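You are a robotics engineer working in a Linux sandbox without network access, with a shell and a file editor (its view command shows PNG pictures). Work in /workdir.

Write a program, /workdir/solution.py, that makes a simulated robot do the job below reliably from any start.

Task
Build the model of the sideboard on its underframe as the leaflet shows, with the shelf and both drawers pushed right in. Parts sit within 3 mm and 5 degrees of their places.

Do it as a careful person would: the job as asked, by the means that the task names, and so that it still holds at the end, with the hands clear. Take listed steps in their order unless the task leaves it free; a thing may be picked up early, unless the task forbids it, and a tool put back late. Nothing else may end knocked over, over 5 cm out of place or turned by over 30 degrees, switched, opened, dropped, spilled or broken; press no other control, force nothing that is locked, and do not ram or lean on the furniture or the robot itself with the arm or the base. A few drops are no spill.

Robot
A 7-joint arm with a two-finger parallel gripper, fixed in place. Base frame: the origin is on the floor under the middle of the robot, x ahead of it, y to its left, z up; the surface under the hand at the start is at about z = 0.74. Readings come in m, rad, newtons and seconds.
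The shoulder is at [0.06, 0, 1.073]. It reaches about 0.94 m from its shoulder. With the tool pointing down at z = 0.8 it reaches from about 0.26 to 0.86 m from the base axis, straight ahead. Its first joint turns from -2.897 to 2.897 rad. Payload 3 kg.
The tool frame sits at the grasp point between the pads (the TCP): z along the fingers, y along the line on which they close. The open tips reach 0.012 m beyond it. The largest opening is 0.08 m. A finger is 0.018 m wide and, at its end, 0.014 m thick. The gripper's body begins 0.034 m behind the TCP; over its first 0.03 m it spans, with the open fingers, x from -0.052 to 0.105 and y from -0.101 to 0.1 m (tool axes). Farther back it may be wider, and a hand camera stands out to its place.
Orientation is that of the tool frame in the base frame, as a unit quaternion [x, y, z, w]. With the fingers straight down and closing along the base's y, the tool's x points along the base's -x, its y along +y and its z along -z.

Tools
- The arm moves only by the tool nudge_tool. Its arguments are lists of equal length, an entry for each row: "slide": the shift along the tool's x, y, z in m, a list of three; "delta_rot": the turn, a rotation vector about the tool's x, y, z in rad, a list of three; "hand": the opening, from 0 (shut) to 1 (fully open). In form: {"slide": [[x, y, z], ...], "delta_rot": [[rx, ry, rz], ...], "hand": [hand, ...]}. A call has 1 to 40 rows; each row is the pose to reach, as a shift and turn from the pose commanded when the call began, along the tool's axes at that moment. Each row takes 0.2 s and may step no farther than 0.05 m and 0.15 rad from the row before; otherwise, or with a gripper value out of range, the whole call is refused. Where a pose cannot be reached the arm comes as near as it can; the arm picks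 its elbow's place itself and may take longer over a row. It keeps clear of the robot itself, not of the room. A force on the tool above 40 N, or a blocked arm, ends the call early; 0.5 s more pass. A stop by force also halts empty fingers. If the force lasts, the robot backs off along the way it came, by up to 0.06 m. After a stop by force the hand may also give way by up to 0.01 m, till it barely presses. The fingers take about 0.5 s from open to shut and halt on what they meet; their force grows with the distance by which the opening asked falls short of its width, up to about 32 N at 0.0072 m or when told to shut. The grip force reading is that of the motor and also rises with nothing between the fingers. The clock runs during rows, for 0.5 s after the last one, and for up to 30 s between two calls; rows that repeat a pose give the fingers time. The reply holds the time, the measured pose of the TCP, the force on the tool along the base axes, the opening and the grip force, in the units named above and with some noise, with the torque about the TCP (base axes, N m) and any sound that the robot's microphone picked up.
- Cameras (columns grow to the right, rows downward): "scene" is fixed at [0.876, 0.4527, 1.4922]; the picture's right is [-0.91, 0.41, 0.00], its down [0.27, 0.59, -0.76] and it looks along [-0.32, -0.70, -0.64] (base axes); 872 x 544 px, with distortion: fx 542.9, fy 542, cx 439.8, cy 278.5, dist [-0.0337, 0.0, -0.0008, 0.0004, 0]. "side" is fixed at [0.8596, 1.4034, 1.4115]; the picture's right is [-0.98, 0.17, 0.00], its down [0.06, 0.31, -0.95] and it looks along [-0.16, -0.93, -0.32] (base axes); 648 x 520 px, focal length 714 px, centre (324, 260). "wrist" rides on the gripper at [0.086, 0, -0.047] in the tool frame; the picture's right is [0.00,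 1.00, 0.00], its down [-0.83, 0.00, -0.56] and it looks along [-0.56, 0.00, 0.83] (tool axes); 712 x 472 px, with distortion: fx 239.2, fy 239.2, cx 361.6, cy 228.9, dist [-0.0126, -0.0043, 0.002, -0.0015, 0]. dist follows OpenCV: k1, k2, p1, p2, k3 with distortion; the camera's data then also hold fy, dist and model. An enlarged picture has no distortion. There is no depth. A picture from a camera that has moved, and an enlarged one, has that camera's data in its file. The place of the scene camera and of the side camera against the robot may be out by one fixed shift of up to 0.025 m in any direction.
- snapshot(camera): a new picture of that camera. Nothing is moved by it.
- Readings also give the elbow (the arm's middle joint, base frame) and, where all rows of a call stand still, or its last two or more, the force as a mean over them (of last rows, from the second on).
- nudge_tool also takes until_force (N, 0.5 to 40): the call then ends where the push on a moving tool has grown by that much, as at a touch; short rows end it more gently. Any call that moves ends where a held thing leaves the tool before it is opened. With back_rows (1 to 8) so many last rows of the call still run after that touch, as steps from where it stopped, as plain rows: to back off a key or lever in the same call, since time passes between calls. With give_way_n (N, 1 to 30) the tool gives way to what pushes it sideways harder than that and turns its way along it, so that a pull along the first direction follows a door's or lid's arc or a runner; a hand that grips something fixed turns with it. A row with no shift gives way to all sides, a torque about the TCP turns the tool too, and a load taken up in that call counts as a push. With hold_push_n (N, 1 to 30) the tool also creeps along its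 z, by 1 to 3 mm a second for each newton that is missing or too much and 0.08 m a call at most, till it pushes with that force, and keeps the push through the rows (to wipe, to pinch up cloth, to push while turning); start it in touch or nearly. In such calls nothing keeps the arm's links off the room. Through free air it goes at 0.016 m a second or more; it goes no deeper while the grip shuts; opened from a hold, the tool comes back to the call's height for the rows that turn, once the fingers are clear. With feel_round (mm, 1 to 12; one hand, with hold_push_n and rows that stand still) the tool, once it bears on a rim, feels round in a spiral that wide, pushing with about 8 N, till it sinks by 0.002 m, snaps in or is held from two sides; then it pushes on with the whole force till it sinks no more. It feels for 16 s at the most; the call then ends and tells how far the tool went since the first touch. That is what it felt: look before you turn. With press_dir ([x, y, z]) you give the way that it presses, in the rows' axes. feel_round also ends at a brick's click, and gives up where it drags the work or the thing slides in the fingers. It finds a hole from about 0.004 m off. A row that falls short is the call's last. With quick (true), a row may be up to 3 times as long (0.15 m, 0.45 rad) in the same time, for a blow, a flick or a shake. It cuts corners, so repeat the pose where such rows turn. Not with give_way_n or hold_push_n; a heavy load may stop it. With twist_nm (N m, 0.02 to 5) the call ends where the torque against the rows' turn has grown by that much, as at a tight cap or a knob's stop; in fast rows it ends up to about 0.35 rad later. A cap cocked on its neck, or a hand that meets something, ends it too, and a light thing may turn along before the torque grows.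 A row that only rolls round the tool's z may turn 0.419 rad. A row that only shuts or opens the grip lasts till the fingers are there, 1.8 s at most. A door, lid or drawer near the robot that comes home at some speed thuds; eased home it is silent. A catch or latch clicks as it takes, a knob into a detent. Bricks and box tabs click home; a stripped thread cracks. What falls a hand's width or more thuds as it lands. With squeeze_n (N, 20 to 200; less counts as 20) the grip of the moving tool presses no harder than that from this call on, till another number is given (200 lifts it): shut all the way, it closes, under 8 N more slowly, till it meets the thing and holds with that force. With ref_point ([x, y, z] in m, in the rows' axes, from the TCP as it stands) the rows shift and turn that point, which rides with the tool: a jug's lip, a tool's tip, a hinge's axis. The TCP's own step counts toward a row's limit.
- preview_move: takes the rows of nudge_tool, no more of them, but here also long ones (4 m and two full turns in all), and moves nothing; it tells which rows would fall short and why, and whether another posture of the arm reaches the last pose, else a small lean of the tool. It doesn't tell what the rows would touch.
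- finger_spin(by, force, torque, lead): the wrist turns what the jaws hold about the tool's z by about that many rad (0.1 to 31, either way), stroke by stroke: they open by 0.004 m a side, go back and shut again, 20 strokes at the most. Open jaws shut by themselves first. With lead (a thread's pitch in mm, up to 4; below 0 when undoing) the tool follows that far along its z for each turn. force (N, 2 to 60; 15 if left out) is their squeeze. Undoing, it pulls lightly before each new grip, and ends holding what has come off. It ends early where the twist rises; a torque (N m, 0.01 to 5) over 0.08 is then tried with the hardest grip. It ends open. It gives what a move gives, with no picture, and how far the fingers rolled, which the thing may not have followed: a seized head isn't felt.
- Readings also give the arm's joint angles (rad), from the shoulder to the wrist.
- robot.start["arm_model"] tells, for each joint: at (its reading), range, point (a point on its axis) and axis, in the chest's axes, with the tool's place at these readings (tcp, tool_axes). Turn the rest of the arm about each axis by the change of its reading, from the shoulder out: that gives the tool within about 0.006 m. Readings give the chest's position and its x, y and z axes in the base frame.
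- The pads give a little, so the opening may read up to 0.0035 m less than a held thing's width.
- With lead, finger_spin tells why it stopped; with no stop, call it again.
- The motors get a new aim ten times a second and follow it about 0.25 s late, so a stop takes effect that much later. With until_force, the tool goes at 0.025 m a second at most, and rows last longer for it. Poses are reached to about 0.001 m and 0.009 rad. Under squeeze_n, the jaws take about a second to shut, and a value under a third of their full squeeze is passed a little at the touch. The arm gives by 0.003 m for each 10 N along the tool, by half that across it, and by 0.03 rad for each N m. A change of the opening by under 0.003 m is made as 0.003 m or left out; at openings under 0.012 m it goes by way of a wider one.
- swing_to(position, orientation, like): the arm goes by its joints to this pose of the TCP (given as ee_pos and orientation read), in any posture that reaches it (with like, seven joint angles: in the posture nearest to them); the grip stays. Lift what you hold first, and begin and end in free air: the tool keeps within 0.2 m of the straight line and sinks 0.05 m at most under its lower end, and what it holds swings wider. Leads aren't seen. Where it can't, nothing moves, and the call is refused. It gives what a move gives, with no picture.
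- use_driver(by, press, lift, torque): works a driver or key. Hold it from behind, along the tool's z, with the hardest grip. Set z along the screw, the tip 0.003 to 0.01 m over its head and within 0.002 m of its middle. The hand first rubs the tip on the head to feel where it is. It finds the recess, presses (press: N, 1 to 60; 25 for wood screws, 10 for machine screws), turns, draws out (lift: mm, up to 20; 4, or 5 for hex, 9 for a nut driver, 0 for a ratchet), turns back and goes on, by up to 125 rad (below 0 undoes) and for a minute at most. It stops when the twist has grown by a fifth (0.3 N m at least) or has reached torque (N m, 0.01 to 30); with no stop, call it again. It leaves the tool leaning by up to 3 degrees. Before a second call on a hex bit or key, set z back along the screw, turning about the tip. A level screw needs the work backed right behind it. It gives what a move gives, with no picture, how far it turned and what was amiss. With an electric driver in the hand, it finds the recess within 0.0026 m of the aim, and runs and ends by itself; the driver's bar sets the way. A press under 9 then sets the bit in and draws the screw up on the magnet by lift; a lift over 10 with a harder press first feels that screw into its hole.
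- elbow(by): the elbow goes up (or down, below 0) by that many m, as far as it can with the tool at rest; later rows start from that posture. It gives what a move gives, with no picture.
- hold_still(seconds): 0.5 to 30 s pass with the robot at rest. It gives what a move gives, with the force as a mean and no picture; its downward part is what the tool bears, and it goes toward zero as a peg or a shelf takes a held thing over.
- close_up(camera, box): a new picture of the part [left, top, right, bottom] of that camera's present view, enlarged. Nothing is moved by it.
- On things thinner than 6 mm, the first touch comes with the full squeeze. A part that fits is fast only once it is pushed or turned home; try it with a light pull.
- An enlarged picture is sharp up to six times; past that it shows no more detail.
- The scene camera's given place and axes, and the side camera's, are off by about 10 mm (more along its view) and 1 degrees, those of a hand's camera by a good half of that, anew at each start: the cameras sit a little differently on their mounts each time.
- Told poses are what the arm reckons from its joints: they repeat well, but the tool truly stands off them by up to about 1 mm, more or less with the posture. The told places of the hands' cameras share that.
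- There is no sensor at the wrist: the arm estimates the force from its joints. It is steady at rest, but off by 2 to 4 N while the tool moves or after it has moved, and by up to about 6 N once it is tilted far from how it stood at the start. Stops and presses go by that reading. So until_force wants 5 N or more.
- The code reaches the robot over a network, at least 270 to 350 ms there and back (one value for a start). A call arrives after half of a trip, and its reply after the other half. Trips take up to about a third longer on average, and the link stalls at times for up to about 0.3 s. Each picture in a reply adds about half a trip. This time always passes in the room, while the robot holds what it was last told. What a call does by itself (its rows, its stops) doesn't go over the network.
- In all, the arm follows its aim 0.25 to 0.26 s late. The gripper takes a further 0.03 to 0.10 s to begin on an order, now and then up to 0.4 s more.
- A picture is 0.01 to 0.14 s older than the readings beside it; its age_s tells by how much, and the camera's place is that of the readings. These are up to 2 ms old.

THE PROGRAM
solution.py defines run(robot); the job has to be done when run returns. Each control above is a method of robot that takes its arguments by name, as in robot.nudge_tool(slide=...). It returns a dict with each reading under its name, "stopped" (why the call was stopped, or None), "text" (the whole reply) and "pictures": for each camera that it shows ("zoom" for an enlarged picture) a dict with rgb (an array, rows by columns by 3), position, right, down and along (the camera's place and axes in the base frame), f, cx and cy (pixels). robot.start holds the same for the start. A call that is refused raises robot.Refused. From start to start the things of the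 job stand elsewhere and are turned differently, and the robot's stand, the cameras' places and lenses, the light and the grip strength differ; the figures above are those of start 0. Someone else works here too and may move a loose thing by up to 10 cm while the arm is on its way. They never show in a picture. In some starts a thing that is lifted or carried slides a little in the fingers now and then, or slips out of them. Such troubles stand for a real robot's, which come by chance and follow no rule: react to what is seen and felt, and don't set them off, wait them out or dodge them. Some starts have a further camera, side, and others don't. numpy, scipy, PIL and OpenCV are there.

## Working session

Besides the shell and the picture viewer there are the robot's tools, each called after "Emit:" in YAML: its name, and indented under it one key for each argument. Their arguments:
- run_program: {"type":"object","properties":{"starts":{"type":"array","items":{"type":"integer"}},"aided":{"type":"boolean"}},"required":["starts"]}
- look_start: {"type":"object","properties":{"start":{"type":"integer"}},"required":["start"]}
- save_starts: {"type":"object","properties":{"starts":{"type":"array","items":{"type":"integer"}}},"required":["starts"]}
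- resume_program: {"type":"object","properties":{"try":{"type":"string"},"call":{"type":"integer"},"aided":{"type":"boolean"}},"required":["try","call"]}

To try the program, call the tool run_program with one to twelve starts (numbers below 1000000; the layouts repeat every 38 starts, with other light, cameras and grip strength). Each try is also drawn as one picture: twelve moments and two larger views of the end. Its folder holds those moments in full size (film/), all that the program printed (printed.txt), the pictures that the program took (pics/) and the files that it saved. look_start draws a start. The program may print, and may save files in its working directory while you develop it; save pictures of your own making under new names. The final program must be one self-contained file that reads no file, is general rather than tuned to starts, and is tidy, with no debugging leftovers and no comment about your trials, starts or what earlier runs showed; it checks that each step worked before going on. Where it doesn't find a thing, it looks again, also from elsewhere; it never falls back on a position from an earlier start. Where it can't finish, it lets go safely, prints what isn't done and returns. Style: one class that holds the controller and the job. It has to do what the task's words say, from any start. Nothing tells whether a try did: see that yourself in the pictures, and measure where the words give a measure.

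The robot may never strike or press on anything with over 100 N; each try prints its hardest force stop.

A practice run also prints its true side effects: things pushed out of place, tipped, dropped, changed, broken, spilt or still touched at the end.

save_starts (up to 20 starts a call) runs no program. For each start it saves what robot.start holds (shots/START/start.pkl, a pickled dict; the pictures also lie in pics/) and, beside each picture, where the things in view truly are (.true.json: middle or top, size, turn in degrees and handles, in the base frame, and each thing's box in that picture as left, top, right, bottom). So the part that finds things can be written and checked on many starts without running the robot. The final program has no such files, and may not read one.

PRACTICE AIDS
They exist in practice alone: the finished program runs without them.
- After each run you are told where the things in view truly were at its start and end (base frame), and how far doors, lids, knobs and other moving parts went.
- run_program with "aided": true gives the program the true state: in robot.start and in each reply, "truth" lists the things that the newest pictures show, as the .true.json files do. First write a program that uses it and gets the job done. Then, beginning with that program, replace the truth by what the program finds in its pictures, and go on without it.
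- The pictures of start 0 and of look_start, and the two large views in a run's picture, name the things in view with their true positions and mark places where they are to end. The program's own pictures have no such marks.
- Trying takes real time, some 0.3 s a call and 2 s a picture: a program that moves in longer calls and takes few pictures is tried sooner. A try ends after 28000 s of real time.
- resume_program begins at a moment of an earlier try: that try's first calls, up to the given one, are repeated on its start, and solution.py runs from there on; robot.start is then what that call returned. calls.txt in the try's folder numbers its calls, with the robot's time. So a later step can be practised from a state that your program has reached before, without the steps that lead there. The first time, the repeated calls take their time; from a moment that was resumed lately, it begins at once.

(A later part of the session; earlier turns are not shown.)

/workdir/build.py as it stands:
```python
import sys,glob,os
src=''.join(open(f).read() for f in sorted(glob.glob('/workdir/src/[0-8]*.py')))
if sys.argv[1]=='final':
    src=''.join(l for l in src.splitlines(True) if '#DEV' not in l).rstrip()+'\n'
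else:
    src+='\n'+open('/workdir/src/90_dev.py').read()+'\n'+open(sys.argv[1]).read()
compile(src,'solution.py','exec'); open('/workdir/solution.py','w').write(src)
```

```bash
cd /workdir && timeout 150 python3 sim.py 9 2>&1 | tail -8; python3 build.py final; python3 -m pyflakes solution.py 2>/dev/null | head; tail -75 solution.py; cp solution.py old/final_048.py; cp -r src old/src_048
```

```text
9 done 18 rows 2280 swivels 36 t 74 ['upright', 'drawer']  17:lim q6@T>push_home=0.030 17:lim q6@push_home=0.041 17:lim q6@T>view_model=-0.042 17:reach@T>view_model=-0.021 COSTS 17T>push_home=28 17T>view_model=313 R 0.53
                    break
            self.line(before(way + 6 * MM), 2 * MM, 0, free=False)
            self.line(before(way + 0.028))
            left = self.sticks_out(part, max(way, 0))
            part.pose = self.model.pose @ shifted(part.seat, (0, -left, 0))
            if left < (1.4 if beyond < 2 else 3) * MM:
                return True
        raise Stuck(f"the {part.kind} doesn't go right in")

    def fit_shelf(self):
        def put_in(part, seat):
            self.level_shelf()
            return self.slide_in(seat) and self.push_home(part, (1.6, 0, 80.5), 24)
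        self.mount("shelf", [at_mm(BAYS[2], 36.15, 89.2) @ SHELF_LEVEL], SHELF_GRIPS, put_in)

    def fit_drawer(self, z, grips, lean):
        def put_in(part, seat):
            return self.slide_in(seat) and self.push_home(part, KNOB[:3, 3] / MM, lean)
        self.mount("drawer", [at_mm(BAYS[2], -3.85, z)], grips, put_in)

    def steps(self):
        """The leaflet's steps in their order: a name, a method and its arguments."""
        sides = (("back", 22.5), ("front", -22.5))
        return ([(f"{side} bottom board", self.fit_board, "bottom board", y) for side, y in sides]
                + [("grooved upright", self.fit_upright, "grooved upright", STATIONS[k], [yaw]) for k, yaw in ((2, 180), (3, 0))]
                + [("upright", self.fit_upright, "upright", STATIONS[k], (0, 180)) for k in (1, 0, 4)]
                + [("back panel", self.fit_panel, f"{size} panel", x, 38.65) for size, x in zip(("wide", "narrow", "narrow", "wide"), BAYS)]
                + [("door", self.fit_panel, "door", x, -38.65) for x in BAYS[::3]]
                + [(f"{side} top board", self.fit_board, "top board", y) for side, y in sides]
                + [("shelf", self.fit_shelf), ("lower drawer", self.fit_drawer, 47, drawer_grips(22), 33),
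                   ("upper drawer", self.fit_drawer, 91.9, drawer_grips(22, 8), 15)])

    def inspect(self):
        """The kinds of the parts that a look over the whole model shows out of place."""
        def amiss(part):
            shape = SHAPES[part.kind]
            seated = fit_pose(views, shape, part.pose, self.solids(part), np.array([0.4, 0.4, 0.4, 2, 2, 2]) * MM)
            fit = self.measure(views, part, np.array([1, 1, 1, 10, 10, 10]) * MM, np.array([4, 4, 4, 0, 0, 0]) * MM)
            off = unseated(shape, fit.pose, part.pose)
            return fit.count > 100 and (fit.support < 0.35 or off > 3 * MM and fit.support > seated.support + 0.15)

        for part in self.members(self.model):
            part.pose = self.model.pose @ part.seat
        views = [self.view_model(tool_at(x, -40, 215, 90)) for x in (-70, 70)]
        return [part.kind for part in self.members(self.model) if amiss(part)]

    def withdraw(self):
        """Put down what the hand holds, and take it clear of everything."""
        with suppress(Stuck, Lost, self.robot.Refused):
            if self.held:
                self.set_down()
        with suppress(Stuck, Lost, self.robot.Refused):
            if self.held:
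                self.line(shifted(self.aim, UP * (self.table - self.aim[2, 3])), 5 * MM, free=False, until_force=6)
                self.let_go()
            self.travel(from_polar(to_polar(self.aim)[0], 0.42, 1.08))

    def build(self):
        """Do the whole job, and say what is left of it."""
        steps = self.steps()
        try:
            self.survey()
            while self.done < len(steps):
                name, method, *arguments = steps[self.done]
                method(*arguments)
                self.done += 1
            amiss = self.inspect()
            print(f"All parts are put in, but these seem out of place: {', '.join(amiss)}." if amiss else "The sideboard is built.")
        except (Stuck, self.robot.Refused) as trouble:
            print(f"Stopped: {trouble}. Not done: {', '.join(step[0] for step in steps[self.done:]) or 'the last check'}.")
        self.withdraw()


def run(robot):
    Sideboard(robot).build()
```

Emit:
run_program:
  starts: [161,93,94,96,97,99,100,102,104,105,106,107]

```text
start 161: the program ran to its end; ended at 1110 s after 541 calls; force stops 0; side effects: none; picture: runs/048_start161/film.png
truly, at the start (base frame, m): model underframe middle [0.485, -0.313, 0.762], turned -115.0 degrees; bottom board middle [0.506, -0.088, 0.746], turned -135.0 degrees; top board middle [0.46, -0.037, 0.745], turned 42.0 degrees; bottom board middle [0.23, -0.364, 0.746], turned 45.0 degrees; top board middle [0.137, -0.355, 0.746], turned -133.0 degrees; upright middle [0.802, -0.135, 0.801], turned 162.0 degrees; upright middle [0.835, -0.146, 0.801], turned 162.0 degrees; grooved upright middle [0.735, -0.114, 0.801], turned 162.0 degrees; grooved upright middle [0.768, -0.125, 0.801], turned 162.0 degrees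; upright middle [0.868, -0.157, 0.801], turned 162.0 degrees; wide back panel middle [0.204, -0.62, 0.795], turned -162.0 degrees; narrow back panel middle [0.215, -0.654, 0.795], turned -162.0 degrees; narrow back panel middle [0.226, -0.687, 0.795], turned -162.0 degrees; wide back panel middle [0.236, -0.72, 0.795], turned -162.0 degrees; striped model door middle [0.182, -0.554, 0.795], turned -162.0 degrees; striped model door middle [0.193, -0.587, 0.795], turned -162.0 degrees
truly, at the end (base frame, m): model underframe middle [0.485, -0.313, 0.762], turned -114.0 degrees; bottom board middle [0.464, -0.304, 0.781], turned -114.0 degrees; top board middle [0.464, -0.304, 0.878], turned -114.0 degrees; bottom board middle [0.505, -0.322, 0.781], turned 66.0 degrees; top board middle [0.505, -0.322, 0.878], turned -114.0 degrees; upright middle [0.517, -0.242, 0.83], turned 66.0 degrees; upright middle [0.552, -0.164, 0.83], turned 66.0 degrees; grooved upright middle [0.485, -0.313, 0.83], turned -114.0 degrees; grooved upright middle [0.452, -0.384, 0.83], turned 66.0 degrees; upright middle [0.417, -0.461, 0.83], turned -114.0 degrees; wide back panel middle [0.569, -0.219, 0.828], turned 66.0 degrees; narrow back panel middle [0.536, -0.293, 0.828], turned -114.0 degrees; narrow back panel middle [0.504, -0.365, 0.828], turned -114.0 degrees; wide back panel middle [0.47, -0.438, 0.828], turned -114.0 degrees; striped model door middle [0.499, -0.188, 0.828], turned 65.0 degrees; striped model door middle [0.4, -0.407, 0.828], turned -114.0 degrees
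The sideboard is built.

start 93: the program ran to its end; ended at 1036 s after 500 calls; force stops 0; side effects: none; picture: runs/048_start93/film.png
truly, at the start (base frame, m): model underframe middle [0.68, 0.014, 0.762], turned -97.0 degrees; bottom board middle [0.517, 0.217, 0.746], turned -90.0 degrees; top board middle [0.422, 0.268, 0.746], turned -90.0 degrees; bottom board middle [0.531, -0.199, 0.746], turned 87.0 degrees; top board middle [0.431, -0.196, 0.745], turned 83.0 degrees; upright middle [0.645, 0.443, 0.801], turned 178.0 degrees; upright middle [0.68, 0.442, 0.801], turned 178.0 degrees; grooved upright middle [0.575, 0.445, 0.801], turned 178.0 degrees; grooved upright middle [0.61, 0.444, 0.801], turned 178.0 degrees; upright middle [0.715, 0.441, 0.801], turned 178.0 degrees; wide back panel middle [0.7, -0.36, 0.795], turned -95.0 degrees; narrow back panel middle [0.735, -0.363, 0.795], turned -95.0 degrees; narrow back panel middle [0.77, -0.367, 0.795], turned -95.0 degrees; wide back panel middle [0.805, -0.37, 0.795], turned -95.0 degrees; striped model door middle [0.63, -0.353, 0.795], turned -95.0 degrees; striped model door middle [0.665, -0.357, 0.795], turned -95.0 degrees
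truly, at the end (base frame, m): model underframe middle [0.68, 0.012, 0.762], turned -96.0 degrees; bottom board middle [0.703, 0.009, 0.781], turned 84.0 degrees; top board middle [0.658, 0.014, 0.878], turned -96.0 degrees; bottom board middle [0.658, 0.014, 0.781], turned -96.0 degrees; top board middle [0.704, 0.009, 0.878], turned -96.0 degrees; upright middle [0.69, 0.089, 0.83], turned 84.0 degrees; upright middle [0.699, 0.174, 0.83], turned 84.0 degrees; grooved upright middle [0.681, 0.012, 0.83], turned -97.0 degrees; grooved upright middle [0.672, -0.066, 0.83], turned 84.0 degrees; upright middle [0.662, -0.15, 0.83], turned 83.0 degrees; wide back panel middle [0.733, 0.127, 0.828], turned 84.0 degrees; narrow back panel middle [0.724, 0.046, 0.828], turned 83.0 degrees; narrow back panel middle [0.715, -0.031, 0.828], turned -96.0 degrees; wide back panel middle [0.705, -0.112, 0.828], turned 83.0 degrees; striped model door middle [0.656, 0.136, 0.828], turned 84.0 degrees; striped model door middle [0.628, -0.104, 0.828], turned -97.0 degrees
The sideboard is built.

start 94: the program ran to its end; ended at 1124 s after 557 calls; force stops 0; side effects: none; picture: runs/048_start94/film.png
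truly, at the start (base frame, m): model underframe middle [0.591, -0.021, 0.762], turned -83.0 degrees; bottom board middle [0.437, 0.251, 0.746], turned -94.0 degrees; top board middle [0.323, 0.207, 0.746], turned -89.0 degrees; bottom board middle [0.403, -0.121, 0.746], turned 90.0 degrees; top board middle [0.332, -0.183, 0.746], turned -89.0 degrees; upright middle [0.667, 0.395, 0.801], turned 176.0 degrees; upright middle [0.702, 0.393, 0.801], turned 176.0 degrees; grooved upright middle [0.597, 0.4, 0.801], turned 176.0 degrees; grooved upright middle [0.632, 0.397, 0.801], turned 176.0 degrees; upright middle [0.737, 0.391, 0.801], turned 176.0 degrees; wide back panel middle [0.657, -0.399, 0.795], turned -92.0 degrees; narrow back panel middle [0.692, -0.401, 0.795], turned -92.0 degrees; narrow back panel middle [0.727, -0.402, 0.795], turned -92.0 degrees; wide back panel middle [0.762, -0.404, 0.795], turned -92.0 degrees; striped model door middle [0.587, -0.396, 0.795], turned -92.0 degrees; striped model door middle [0.622, -0.398, 0.795], turned -92.0 degrees
truly, at the end (base frame, m): model underframe middle [0.592, -0.025, 0.762], turned -83.0 degrees; bottom board middle [0.57, -0.027, 0.781], turned -83.0 degrees; top board middle [0.57, -0.027, 0.879], turned 97.0 degrees; bottom board middle [0.615, -0.021, 0.781], turned 97.0 degrees; top board middle [0.615, -0.022, 0.878], turned -83.0 degrees; upright middle [0.582, 0.053, 0.83], turned 97.0 degrees; upright middle [0.571, 0.137, 0.83], turned 97.0 degrees; grooved upright middle [0.593, -0.024, 0.83], turned -83.0 degrees; grooved upright middle [0.603, -0.102, 0.83], turned 98.0 degrees; upright middle [0.614, -0.186, 0.83], turned 97.0 degrees; wide back panel middle [0.615, 0.1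, 0.828], turned -83.0 degrees; narrow back panel middle [0.625, 0.019, 0.828], turned -83.0 degrees; narrow back panel middle [0.636, -0.058, 0.828], turned -83.0 degrees; wide back panel middle [0.646, -0.139, 0.828], turned 97.0 degrees; striped model door middle [0.538, 0.09, 0.828], turned 97.0 degrees; striped model door middle [0.568, -0.149, 0.828], turned -83.0 degrees
The sideboard is built.

start 96: the program ran to its end; ended at 1061 s after 519 calls; force stops 0; side effects: none; picture: runs/048_start96/film.png
truly, at the start (base frame, m): model underframe middle [0.435, 0.44, 0.762], turned -19.0 degrees; bottom board middle [0.194, 0.449, 0.746], turned -46.0 degrees; top board middle [0.123, 0.393, 0.746], turned -45.0 degrees; bottom board middle [0.48, 0.179, 0.746], turned 134.0 degrees; top board middle [0.412, 0.124, 0.746], turned -40.0 degrees; upright middle [0.129, 0.708, 0.801], turned -133.0 degrees; upright middle [0.153, 0.733, 0.801], turned -133.0 degrees; grooved upright middle [0.081, 0.657, 0.801], turned -133.0 degrees; grooved upright middle [0.105, 0.682, 0.801], turned -133.0 degrees; upright middle [0.177, 0.759, 0.801], turned -133.0 degrees; wide back panel middle [0.754, 0.175, 0.795], turned -50.0 degrees; narrow back panel middle [0.781, 0.198, 0.795], turned -50.0 degrees; narrow back panel middle [0.807, 0.221, 0.795], turned -50.0 degrees; wide back panel middle [0.834, 0.244, 0.795], turned -50.0 degrees; striped model door middle [0.701, 0.13, 0.795], turned -50.0 degrees; striped model door middle [0.728, 0.153, 0.795], turned -50.0 degrees
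truly, at the end (base frame, m): model underframe middle [0.435, 0.441, 0.762], turned -19.0 degrees; bottom board middle [0.428, 0.42, 0.781], turned -19.0 degrees; top board middle [0.428, 0.42, 0.878], turned 161.0 degrees; bottom board middle [0.442, 0.462, 0.781], turned 161.0 degrees; top board middle [0.442, 0.463, 0.878], turned -19.0 degrees; upright middle [0.361, 0.466, 0.83], turned 162.0 degrees; upright middle [0.281, 0.493, 0.83], turned 161.0 degrees; grooved upright middle [0.435, 0.441, 0.83], turned -19.0 degrees; grooved upright middle [0.509, 0.416, 0.83], turned 162.0 degrees; upright middle [0.59, 0.389, 0.83], turned 161.0 degrees; wide back panel middle [0.333, 0.516, 0.828], turned -19.0 degrees; narrow back panel middle [0.411, 0.49, 0.828], turned -19.0 degrees; narrow back panel middle [0.484, 0.466, 0.828], turned -19.0 degrees; wide back panel middle [0.561, 0.439, 0.828], turned 161.0 degrees; striped model door middle [0.309, 0.443, 0.828], turned -19.0 degrees; striped model door middle [0.537, 0.366, 0.828], turned -19.0 degrees
The sideboard is built.

start 97: the program ran to its end; ended at 1122 s after 553 calls; force stops 0; side effects: none; picture: runs/048_start97/film.png
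truly, at the start (base frame, m): model underframe middle [0.358, 0.48, 0.762], turned -29.0 degrees; bottom board middle [0.135, 0.511, 0.746], turned -43.0 degrees; top board middle [0.087, 0.451, 0.746], turned -46.0 degrees; bottom board middle [0.443, 0.212, 0.746], turned 133.0 degrees; top board middle [0.36, 0.156, 0.746], turned -45.0 degrees; upright middle [0.209, 0.781, 0.801], turned -137.0 degrees; upright middle [0.235, 0.805, 0.801], turned -137.0 degrees; grooved upright middle [0.158, 0.734, 0.801], turned -137.0 degrees; grooved upright middle [0.183, 0.758, 0.801], turned -137.0 degrees; upright middle [0.261, 0.829, 0.801], turned -137.0 degrees; wide back panel middle [0.684, 0.174, 0.795], turned -22.0 degrees; narrow back panel middle [0.698, 0.206, 0.795], turned -22.0 degrees; narrow back panel middle [0.711, 0.239, 0.795], turned -22.0 degrees; wide back panel middle [0.725, 0.271, 0.795], turned -22.0 degrees; striped model door middle [0.658, 0.109, 0.795], turned -22.0 degrees; striped model door middle [0.671, 0.142, 0.795], turned -22.0 degrees
truly, at the end (base frame, m): model underframe middle [0.358, 0.481, 0.762], turned -29.0 degrees; bottom board middle [0.348, 0.461, 0.781], turned -29.0 degrees; top board middle [0.348, 0.462, 0.878], turned 151.0 degrees; bottom board middle [0.369, 0.501, 0.781], turned 151.0 degrees; top board middle [0.369, 0.501, 0.878], turned -29.0 degrees; upright middle [0.29, 0.519, 0.83], turned -28.0 degrees; upright middle [0.215, 0.56, 0.83], turned 151.0 degrees; grooved upright middle [0.358, 0.482, 0.83], turned -29.0 degrees; grooved upright middle [0.427, 0.444, 0.83], turned 152.0 degrees; upright middle [0.501, 0.403, 0.83], turned 151.0 degrees; wide back panel middle [0.271, 0.573,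 0.828], turned 151.0 degrees; narrow back panel middle [0.343, 0.534, 0.828], turned 151.0 degrees; narrow back panel middle [0.411, 0.497, 0.828], turned -29.0 degrees; wide back panel middle [0.482, 0.457, 0.828], turned -29.0 degrees; striped model door middle [0.234, 0.505, 0.828], turned 151.0 degrees; striped model door middle [0.445, 0.389, 0.828], turned -29.0 degrees
The sideboard is built.

start 99: the program ran to its end; ended at 1126 s after 541 calls; force stops 0; side effects: none; picture: runs/048_start99/film.png
truly, at the start (base frame, m): model underframe middle [0.46, 0.351, 0.762], turned -39.0 degrees; bottom board middle [0.234, 0.437, 0.746], turned -44.0 degrees; top board middle [0.179, 0.37, 0.745], turned -46.0 degrees; bottom board middle [0.489, 0.164, 0.746], turned 132.0 degrees; top board middle [0.448, 0.088, 0.746], turned -47.0 degrees; upright middle [0.21, 0.712, 0.801], turned -133.0 degrees; upright middle [0.234, 0.737, 0.801], turned -133.0 degrees; grooved upright middle [0.162, 0.661, 0.801], turned -133.0 degrees; grooved upright middle [0.186, 0.686, 0.801], turned -133.0 degrees; upright middle [0.258, 0.763, 0.801], turned -133.0 degrees; wide back panel middle [0.802, 0.173, 0.795], turned -50.0 degrees; narrow back panel middle [0.829, 0.196, 0.795], turned -50.0 degrees; narrow back panel middle [0.855, 0.219, 0.795], turned -50.0 degrees; wide back panel middle [0.882, 0.241, 0.795], turned -50.0 degrees; striped model door middle [0.749, 0.128, 0.795], turned -50.0 degrees; striped model door middle [0.775, 0.151, 0.795], turned -50.0 degrees
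truly, at the end (base frame, m): model underframe middle [0.461, 0.351, 0.762], turned -39.0 degrees; bottom board middle [0.447, 0.334, 0.781], turned -39.0 degrees; top board middle [0.475, 0.369, 0.878], turned 141.0 degrees; bottom board middle [0.475, 0.368, 0.781], turned 141.0 degrees; top board middle [0.447, 0.334, 0.878], turned -39.0 degrees; upright middle [0.401, 0.401, 0.83], turned 141.0 degrees; upright middle [0.335, 0.454, 0.83], turned 141.0 degrees; grooved upright middle [0.461, 0.351, 0.83], turned -39.0 degrees; grooved upright middle [0.522, 0.302, 0.83], turned 141.0 degrees; upright middle [0.587, 0.248, 0.83], turned 141.0 degrees; wide back panel middle [0.392, 0.457, 0.828], turned 141.0 degrees; narrow back panel middle [0.455, 0.406, 0.828], turned -39.0 degrees; narrow back panel middle [0.516, 0.357, 0.828], turned -39.0 degrees; wide back panel middle [0.578, 0.305, 0.828], turned -39.0 degrees; striped model door middle [0.343, 0.398, 0.828], turned 141.0 degrees; striped model door middle [0.53, 0.245, 0.828], turned -39.0 degrees
The sideboard is built.

start 100: the program ran to its end; ended at 1100 s after 548 calls; force stops 0; side effects: none; picture: runs/048_start100/film.png
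truly, at the start (base frame, m): model underframe middle [0.661, 0.099, 0.762], turned -90.0 degrees; bottom board middle [0.551, 0.286, 0.746], turned -89.0 degrees; top board middle [0.439, 0.349, 0.746], turned -84.0 degrees; bottom board middle [0.544, -0.1, 0.746], turned 87.0 degrees; top board middle [0.445, -0.105, 0.746], turned -83.0 degrees; upright middle [0.704, 0.463, 0.801], turned -172.0 degrees; upright middle [0.738, 0.468, 0.801], turned -172.0 degrees; grooved upright middle [0.634, 0.453, 0.801], turned -172.0 degrees; grooved upright middle [0.669, 0.458, 0.801], turned -172.0 degrees; upright middle [0.773, 0.472, 0.801], turned -172.0 degrees; wide back panel middle [0.724, -0.284, 0.795], turned -83.0 degrees; narrow back panel middle [0.759, -0.28, 0.795], turned -83.0 degrees; narrow back panel middle [0.794, -0.276, 0.795], turned -83.0 degrees; wide back panel middle [0.828, -0.272, 0.795], turned -83.0 degrees; striped model door middle [0.655, -0.292, 0.795], turned -83.0 degrees; striped model door middle [0.689, -0.288, 0.795], turned -83.0 degrees
truly, at the end (base frame, m): model underframe middle [0.663, 0.099, 0.762], turned -90.0 degrees; bottom board middle [0.64, 0.1, 0.781], turned -90.0 degrees; top board middle [0.641, 0.1, 0.878], turned -90.0 degrees; bottom board middle [0.685, 0.099, 0.781], turned 90.0 degrees; top board middle [0.686, 0.1, 0.878], turned 90.0 degrees; upright middle [0.663, 0.178, 0.83], turned -90.0 degrees; upright middle [0.663, 0.263, 0.83], turned -90.0 degrees; grooved upright middle [0.663, 0.1, 0.83], turned -90.0 degrees; grooved upright middle [0.663, 0.021, 0.83], turned 90.0 degrees; upright middle [0.663, -0.063, 0.83], turned 90.0 degrees; wide back panel middle [0.702, 0.22, 0.828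], turned 90.0 degrees; narrow back panel middle [0.702, 0.138, 0.828], turned 90.0 degrees; narrow back panel middle [0.702, 0.061, 0.828], turned 90.0 degrees; wide back panel middle [0.701, -0.021, 0.828], turned 90.0 degrees; striped model door middle [0.625, 0.219, 0.828], turned 90.0 degrees; striped model door middle [0.624, -0.021, 0.828], turned -90.0 degrees
The sideboard is built.

start 102: the program ran to its end; ended at 748 s after 291 calls; force stops 2, the hardest at 40 N; side effects: none; picture: runs/048_start102/film.png
truly, at the start (base frame, m): model underframe middle [0.439, 0.383, 0.762], turned -52.0 degrees; bottom board middle [0.228, 0.429, 0.746], turned -44.0 degrees; top board middle [0.16, 0.357, 0.746], turned -44.0 degrees; bottom board middle [0.514, 0.145, 0.746], turned 137.0 degrees; top board middle [0.448, 0.065, 0.746], turned -46.0 degrees; upright middle [0.203, 0.714, 0.801], turned -144.0 degrees; upright middle [0.231, 0.734, 0.801], turned -144.0 degrees; grooved upright middle [0.146, 0.673, 0.801], turned -144.0 degrees; grooved upright middle [0.175, 0.693, 0.801], turned -144.0 degrees; upright middle [0.26, 0.754, 0.801], turned -144.0 degrees; wide back panel middle [0.745, 0.11, 0.795], turned -36.0 degrees; narrow back panel middle [0.765, 0.138, 0.795], turned -36.0 degrees; narrow back panel middle [0.786, 0.167, 0.795], turned -36.0 degrees; wide back panel middle [0.807, 0.195, 0.795], turned -36.0 degrees; striped model door middle [0.704, 0.054, 0.795], turned -36.0 degrees; striped model door middle [0.724, 0.082, 0.795], turned -36.0 degrees
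truly, at the end (base frame, m): model underframe middle [0.44, 0.383, 0.762], turned -52.0 degrees; bottom board middle [0.458, 0.397, 0.781], turned 128.0 degrees; top board middle [0.185, 0.396, 0.746], turned -46.0 degrees; bottom board middle [0.423, 0.369, 0.781], turned -52.0 degrees; top board middle [0.448, 0.065, 0.746], turned -46.0 degrees; upright middle [0.393, 0.445, 0.83], turned 127.0 degrees; upright middle [0.341, 0.512, 0.83], turned 128.0 degrees; grooved upright middle [0.441, 0.383, 0.83], turned -52.0 degrees; grooved upright middle [0.488, 0.321, 0.83], turned 128.0 degrees; upright middle [0.538, 0.258, 0.83], turned 128.0 degrees; wide back panel middle [0.397, 0.502, 0.828], turned 128.0 degrees; narrow back panel middle [0.497, 0.216, 0.786], turned 7.0 degrees; narrow back panel middle [0.786, 0.167, 0.795], turned -36.0 degrees; wide back panel middle [0.807, 0.195, 0.795], turned -36.0 degrees; striped model door middle [0.704, 0.054, 0.795], turned -36.0 degrees; striped model door middle [0.724, 0.082, 0.795], turned -36.0 degrees
Stopped: the narrow panel was not found again. Not done: back panel, back panel, back panel, door, door, back top board, front top board, shelf, lower drawer, upper drawer.

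start 104: the program ran to its end; ended at 1043 s after 508 calls; force stops 0; side effects: none; picture: runs/048_start104/film.png
truly, at the start (base frame, m): model underframe middle [0.43, -0.342, 0.762], turned 35.0 degrees; bottom board middle [0.508, -0.092, 0.746], turned -140.0 degrees; top board middle [0.421, -0.047, 0.746], turned -132.0 degrees; bottom board middle [0.224, -0.379, 0.746], turned 48.0 degrees; top board middle [0.109, -0.342, 0.746], turned -134.0 degrees; upright middle [0.738, -0.113, 0.801], turned 144.0 degrees; upright middle [0.766, -0.133, 0.801], turned 144.0 degrees; grooved upright middle [0.681, -0.072, 0.801], turned 144.0 degrees; grooved upright middle [0.709, -0.092, 0.801], turned 144.0 degrees; upright middle [0.794, -0.154, 0.801], turned 144.0 degrees; wide back panel middle [0.184, -0.649, 0.795], turned -119.0 degrees; narrow back panel middle [0.215, -0.666, 0.795], turned -119.0 degrees; narrow back panel middle [0.246, -0.682, 0.795], turned -119.0 degrees; wide back panel middle [0.277, -0.699, 0.795], turned -119.0 degrees; striped model door middle [0.123, -0.615, 0.795], turned -119.0 degrees; striped model door middle [0.154, -0.632, 0.795], turned -119.0 degrees
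truly, at the end (base frame, m): model underframe middle [0.43, -0.344, 0.762], turned 35.0 degrees; bottom board middle [0.417, -0.325, 0.781], turned -145.0 degrees; top board middle [0.417, -0.326, 0.878], turned -145.0 degrees; bottom board middle [0.443, -0.362, 0.781], turned 35.0 degrees; top board middle [0.443, -0.363, 0.878], turned 35.0 degrees; upright middle [0.494, -0.299, 0.83], turned 35.0 degrees; upright middle [0.563, -0.25, 0.83], turned 35.0 degrees; grooved upright middle [0.43, -0.344, 0.83], turned -145.0 degrees; grooved upright middle [0.366, -0.389, 0.83], turned 35.0 degrees; upright middle [0.297, -0.438, 0.83], turned 35.0 degrees; wide back panel middle [0.55, -0.306, 0.828], turned 35.0 degrees; narrow back panel middle [0.484, -0.353, 0.828], turned 35.0 degrees; narrow back panel middle [0.42, -0.399, 0.828], turned 35.0 degrees; wide back panel middle [0.354, -0.445, 0.828], turned -145.0 degrees; striped model door middle [0.506, -0.243, 0.828], turned 35.0 degrees; striped model door middle [0.309, -0.382, 0.828], turned -145.0 degrees
The sideboard is built.

start 105: the program ran to its end; ended at 1335 s after 672 calls; force stops 2, the hardest at 40 N; side effects: none; picture: runs/048_start105/film.png
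truly, at the start (base frame, m): model underframe middle [0.517, 0.092, 0.762], turned -91.0 degrees; bottom board middle [0.413, 0.305, 0.746], turned -90.0 degrees; top board middle [0.322, 0.27, 0.746], turned -87.0 degrees; bottom board middle [0.424, -0.085, 0.746], turned 88.0 degrees; top board middle [0.341, -0.148, 0.746], turned -94.0 degrees; upright middle [0.593, 0.493, 0.801], turned 176.0 degrees; upright middle [0.627, 0.49, 0.801], turned 176.0 degrees; grooved upright middle [0.523, 0.498, 0.801], turned 176.0 degrees; grooved upright middle [0.558, 0.496, 0.801], turned 176.0 degrees; upright middle [0.662, 0.488, 0.801], turned 176.0 degrees; wide back panel middle [0.629, -0.291, 0.795], turned -105.0 degrees; narrow back panel middle [0.663, -0.3, 0.795], turned -105.0 degrees; narrow back panel middle [0.697, -0.308, 0.795], turned -105.0 degrees; wide back panel middle [0.73, -0.317, 0.795], turned -105.0 degrees; striped model door middle [0.561, -0.273, 0.795], turned -105.0 degrees; striped model door middle [0.595, -0.282, 0.795], turned -105.0 degrees
truly, at the end (base frame, m): model underframe middle [0.517, 0.092, 0.762], turned -91.0 degrees; bottom board middle [0.495, 0.093, 0.781], turned -91.0 degrees; top board middle [0.495, 0.093, 0.88], turned -91.0 degrees; bottom board middle [0.54, 0.092, 0.781], turned 89.0 degrees; top board middle [0.54, 0.092, 0.878], turned 89.0 degrees; upright middle [0.519, 0.17, 0.83], turned 89.0 degrees; upright middle [0.52, 0.255, 0.83], turned 89.0 degrees; grooved upright middle [0.518, 0.093, 0.83], turned -91.0 degrees; grooved upright middle [0.516, 0.014, 0.83], turned 89.0 degrees; upright middle [0.515, -0.071, 0.83], turned -91.0 degrees; wide back panel middle [0.558, 0.213, 0.828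], turned 89.0 degrees; narrow back panel middle [0.557, 0.131, 0.828], turned 89.0 degrees; narrow back panel middle [0.556, 0.053, 0.828], turned -91.0 degrees; wide back panel middle [0.554, -0.028, 0.828], turned -91.0 degrees; striped model door middle [0.483, 0.214, 0.828], turned 89.0 degrees; striped model door middle [0.479, -0.028, 0.828], turned -91.0 degrees
The sideboard is built.

start 106: the program ran to its end; ended at 1106 s after 560 calls; force stops 0; side effects: none; picture: runs/048_start106/film.png
truly, at the start (base frame, m): model underframe middle [0.347, 0.484, 0.762], turned -34.0 degrees; bottom board middle [0.091, 0.569, 0.746], turned -45.0 degrees; top board middle [0.071, 0.482, 0.746], turned -40.0 degrees; bottom board middle [0.386, 0.26, 0.746], turned 136.0 degrees; top board middle [0.335, 0.185, 0.746], turned -42.0 degrees; upright middle [0.125, 0.783, 0.801], turned -134.0 degrees; upright middle [0.149, 0.808, 0.801], turned -134.0 degrees; grooved upright middle [0.076, 0.732, 0.801], turned -134.0 degrees; grooved upright middle [0.101, 0.757, 0.801], turned -134.0 degrees; upright middle [0.173, 0.833, 0.801], turned -134.0 degrees; wide back panel middle [0.687, 0.267, 0.795], turned -69.0 degrees; narrow back panel middle [0.72, 0.279, 0.795], turned -69.0 degrees; narrow back panel middle [0.753, 0.292, 0.795], turned -69.0 degrees; wide back panel middle [0.785, 0.304, 0.795], turned -69.0 degrees; striped model door middle [0.622, 0.242, 0.795], turned -69.0 degrees; striped model door middle [0.654, 0.254, 0.795], turned -69.0 degrees
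truly, at the end (base frame, m): model underframe middle [0.348, 0.484, 0.762], turned -34.0 degrees; bottom board middle [0.335, 0.465, 0.781], turned -34.0 degrees; top board middle [0.336, 0.466, 0.878], turned -34.0 degrees; bottom board middle [0.361, 0.502, 0.781], turned 146.0 degrees; top board middle [0.361, 0.503, 0.878], turned 146.0 degrees; upright middle [0.284, 0.528, 0.83], turned 146.0 degrees; upright middle [0.214, 0.576, 0.83], turned -35.0 degrees; grooved upright middle [0.348, 0.484, 0.83], turned -34.0 degrees; grooved upright middle [0.413, 0.44, 0.83], turned 146.0 degrees; upright middle [0.483, 0.392, 0.83], turned 146.0 degrees; wide back panel middle [0.271, 0.584, 0.828], turned -34.0 degrees; narrow back panel middle [0.338, 0.538, 0.828], turned -35.0 degrees; narrow back panel middle [0.402, 0.495, 0.828], turned 146.0 degrees; wide back panel middle [0.469, 0.448, 0.828], turned 145.0 degrees; striped model door middle [0.227, 0.52, 0.828], turned -35.0 degrees; striped model door middle [0.426, 0.384, 0.828], turned 145.0 degrees
The sideboard is built.

start 107: the program ran to its end; ended at 1049 s after 525 calls; force stops 0; side effects: none; picture: runs/048_start107/film.png
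truly, at the start (base frame, m): model underframe middle [0.501, 0.483, 0.762], turned -24.0 degrees; bottom board middle [0.187, 0.534, 0.746], turned -43.0 degrees; top board middle [0.177, 0.447, 0.746], turned -45.0 degrees; bottom board middle [0.498, 0.223, 0.746], turned 133.0 degrees; top board middle [0.474, 0.129, 0.746], turned -49.0 degrees; upright middle [0.174, 0.764, 0.801], turned -139.0 degrees; upright middle [0.201, 0.788, 0.801], turned -139.0 degrees; grooved upright middle [0.122, 0.718, 0.801], turned -139.0 degrees; grooved upright middle [0.148, 0.741, 0.801], turned -139.0 degrees; upright middle [0.227, 0.811, 0.801], turned -139.0 degrees; wide back panel middle [0.752, 0.194, 0.795], turned -64.0 degrees; narrow back panel middle [0.783, 0.21, 0.795], turned -64.0 degrees; narrow back panel middle [0.814, 0.225, 0.795], turned -64.0 degrees; wide back panel middle [0.846, 0.241, 0.795], turned -64.0 degrees; striped model door middle [0.689, 0.163, 0.795], turned -64.0 degrees; striped model door middle [0.72, 0.179, 0.795], turned -64.0 degrees
truly, at the end (base frame, m): model underframe middle [0.502, 0.483, 0.762], turned -24.0 degrees; bottom board middle [0.492, 0.463, 0.781], turned -24.0 degrees; top board middle [0.492, 0.463, 0.878], turned 156.0 degrees; bottom board middle [0.511, 0.504, 0.781], turned 156.0 degrees; top board middle [0.511, 0.504, 0.878], turned -24.0 degrees; upright middle [0.431, 0.515, 0.83], turned 156.0 degrees; upright middle [0.353, 0.55, 0.83], turned -25.0 degrees; grooved upright middle [0.502, 0.484, 0.83], turned -25.0 degrees; grooved upright middle [0.573, 0.451, 0.83], turned 156.0 degrees; upright middle [0.65, 0.417, 0.83], turned -24.0 degrees; wide back panel middle [0.408, 0.568,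 0.828], turned -24.0 degrees; narrow back panel middle [0.482, 0.535, 0.828], turned -25.0 degrees; narrow back panel middle [0.554, 0.503, 0.828], turned -24.0 degrees; wide back panel middle [0.627, 0.469, 0.828], turned 156.0 degrees; striped model door middle [0.375, 0.497, 0.828], turned -24.0 degrees; striped model door middle [0.595, 0.399, 0.828], turned -24.0 degrees
The sideboard is built.
```

```bash
cd /workdir && ls runs/048_start105 runs/048_start105/film && ls runs/048_start105/pics | tail -12 && grep -n -i -E "stop|force" runs/048_start105/calls.txt | head -20; echo; head -3 runs/048_start102/calls.txt | cut -c1-300; grep -n -i -E "stop" runs/048_start102/calls.txt | cut -c1-300| head -20
```

```text
runs/048_start105:
calls.txt
film
film.png
pics
printed.txt
solution.py

runs/048_start105/film:
00_0s.png
01_71s.png
02_110s.png
03_158s.png
04_221s.png
05_309s.png
06_485s.png
07_671s.png
08_877s.png
09_1027s.png
10_1200s.png
11_1335s.png
713_wrist.json
713_wrist.png
716_wrist.json
716_wrist.png
718_wrist.json
718_wrist.png
723_zoom.json
723_zoom.png
725_wrist.json
725_wrist.png
727_wrist.json
727_wrist.png

1 1.2 s nudge_tool
2 5.5 s nudge_tool
3 5.8 s snapshot
```

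View /workdir/runs/048_start105/film.png

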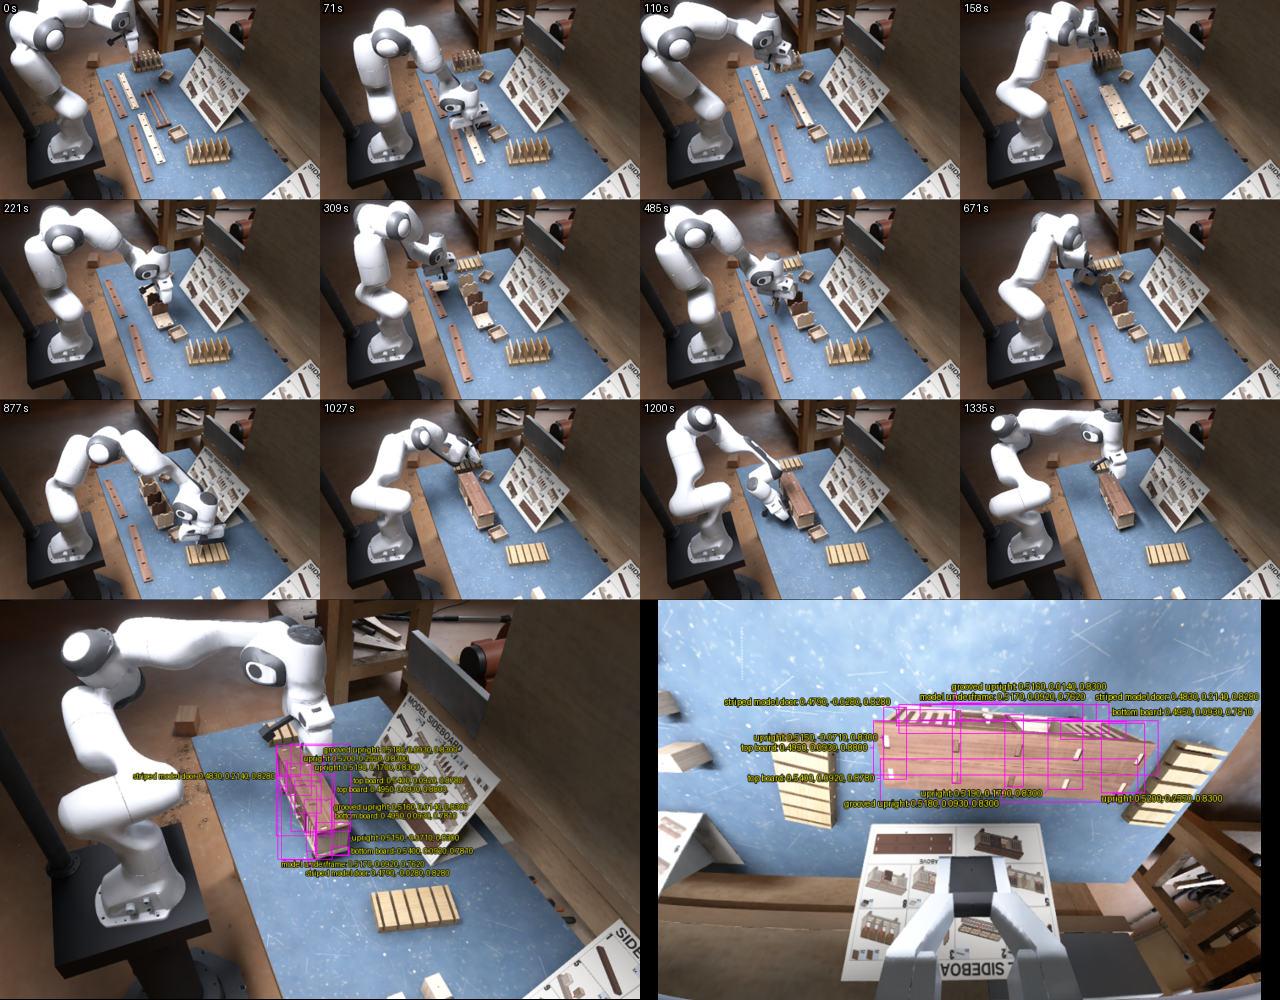

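View /workdir/runs/048_start102/film.png

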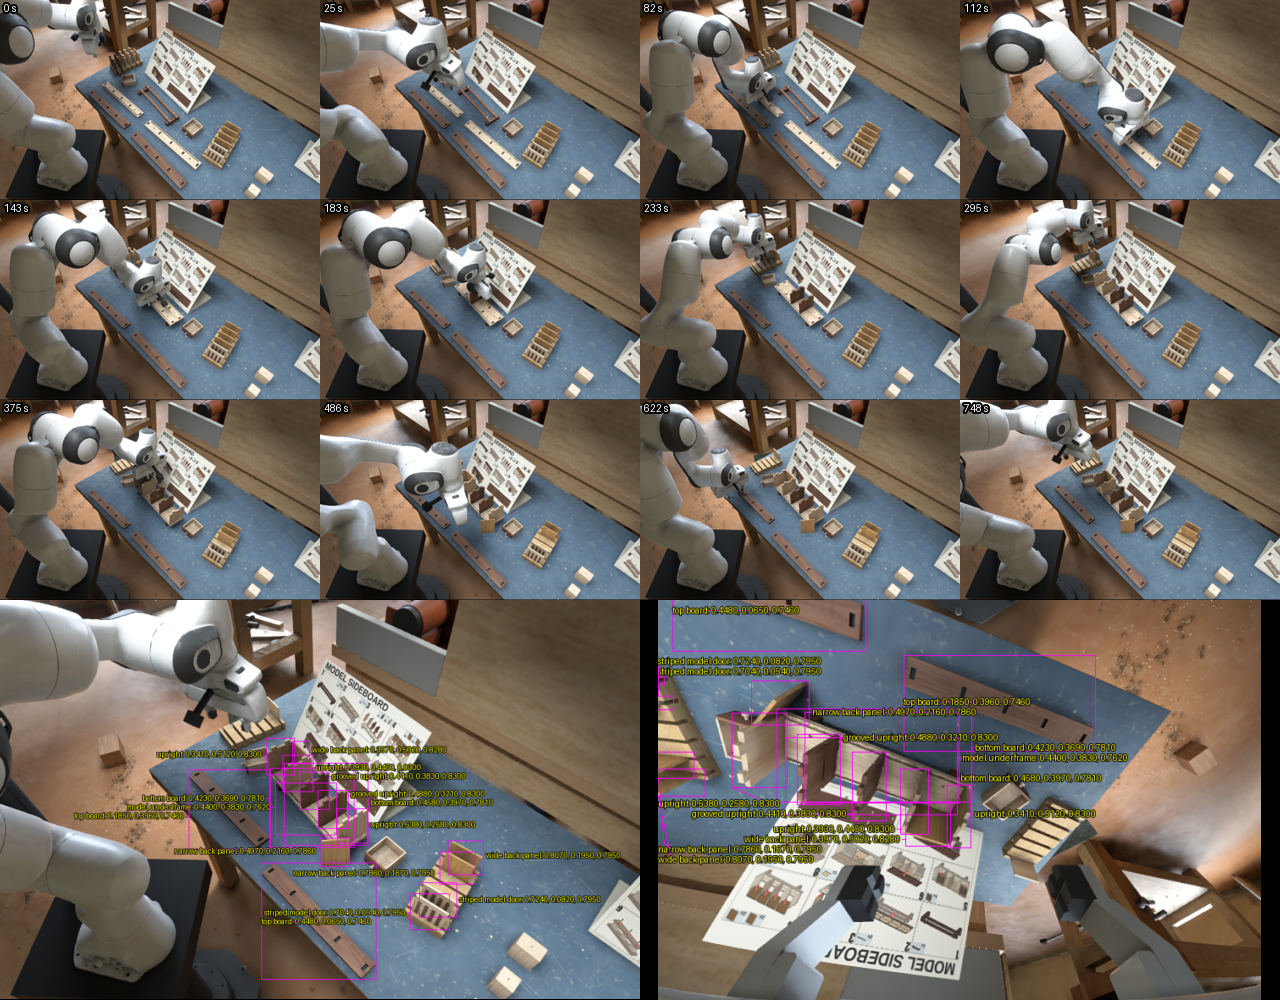

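```bash
cd /workdir && python3 - <<'E'
from PIL import Image
import glob
d='runs/048_start105/pics/'
ims=[Image.open(d+n).convert('RGB') for n in ['716_wrist.png','718_wrist.png','725_wrist.png','727_wrist.png']]
W,H=ims[0].size
M=Image.new('RGB',(2*W,2*H))
for i,m in enumerate(ims): M.paste(m,((i%2)*W,(i//2)*H))
M.save('/tmp/m105.png')
fs=sorted(glob.glob('runs/048_start102/pics/*.png'))
print([f.split('/')[-1] for f in fs][-45:])
E
tail -130 runs/048_start102/calls.txt | grep -v nudge | tr '\n' ';'
```

```text
['155_wrist.png', '158_zoom.png', '163_wrist.png', '166_wrist.png', '174_wrist.png', '177_zoom.png', '182_wrist.png', '187_wrist.png', '201_wrist.png', '203_zoom.png', '208_wrist.png', '214_wrist.png', '216_wrist.png', '218_wrist.png', '222_wrist.png', '230_wrist.png', '233_wrist.png', '235_wrist.png', '237_wrist.png', '240_wrist.png', '242_wrist.png', '245_wrist.png', '254_wrist.png', '261_wrist.png', '263_wrist.png', '265_wrist.png', '267_wrist.png', '270_wrist.png', '272_wrist.png', '274_wrist.png', '276_wrist.png', '281_wrist.png', '288_wrist.png', '293_wrist.png', '298_wrist.png', '303_wrist.png', '308_wrist.png', '314_wrist.png', '319_wrist.png', '321_wrist.png', '323_wrist.png', '325_wrist.png', '328_wrist.png', '330_wrist.png', '332_wrist.png']
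169 378.6 s snapshot;171 385.8 s close_up;176 394.1 s snapshot;181 407.5 s snapshot;183 411.5 s snapshot;185 415.6 s snapshot;186 434.6 s swing_to;188 440.1 s snapshot;196 457.1 s snapshot;198 461.0 s snapshot;200 465.0 s snapshot;202 482.1 s snapshot;204 486.8 s snapshot;206 491.3 s snapshot;208 528.0 s snapshot;217 541.6 s snapshot;223 557.2 s snapshot;225 562.9 s snapshot;227 566.4 s snapshot;229 569.9 s snapshot;231 588.3 s snapshot;233 592.3 s snapshot;235 596.2 s snapshot;237 603.9 s snapshot;242 610.9 s snapshot;246 618.5 s swing_to;248 622.3 s snapshot;253 630.4 s snapshot;258 637.2 s snapshot;263 645.7 s snapshot;268 653.8 s snapshot;273 665.5 s snapshot;278 674.3 s snapshot;280 678.5 s snapshot;282 682.5 s snapshot;284 687.0 s snapshot;286 705.7 s snapshot;288 710.1 s snapshot;290 714.3 s snapshot;
```

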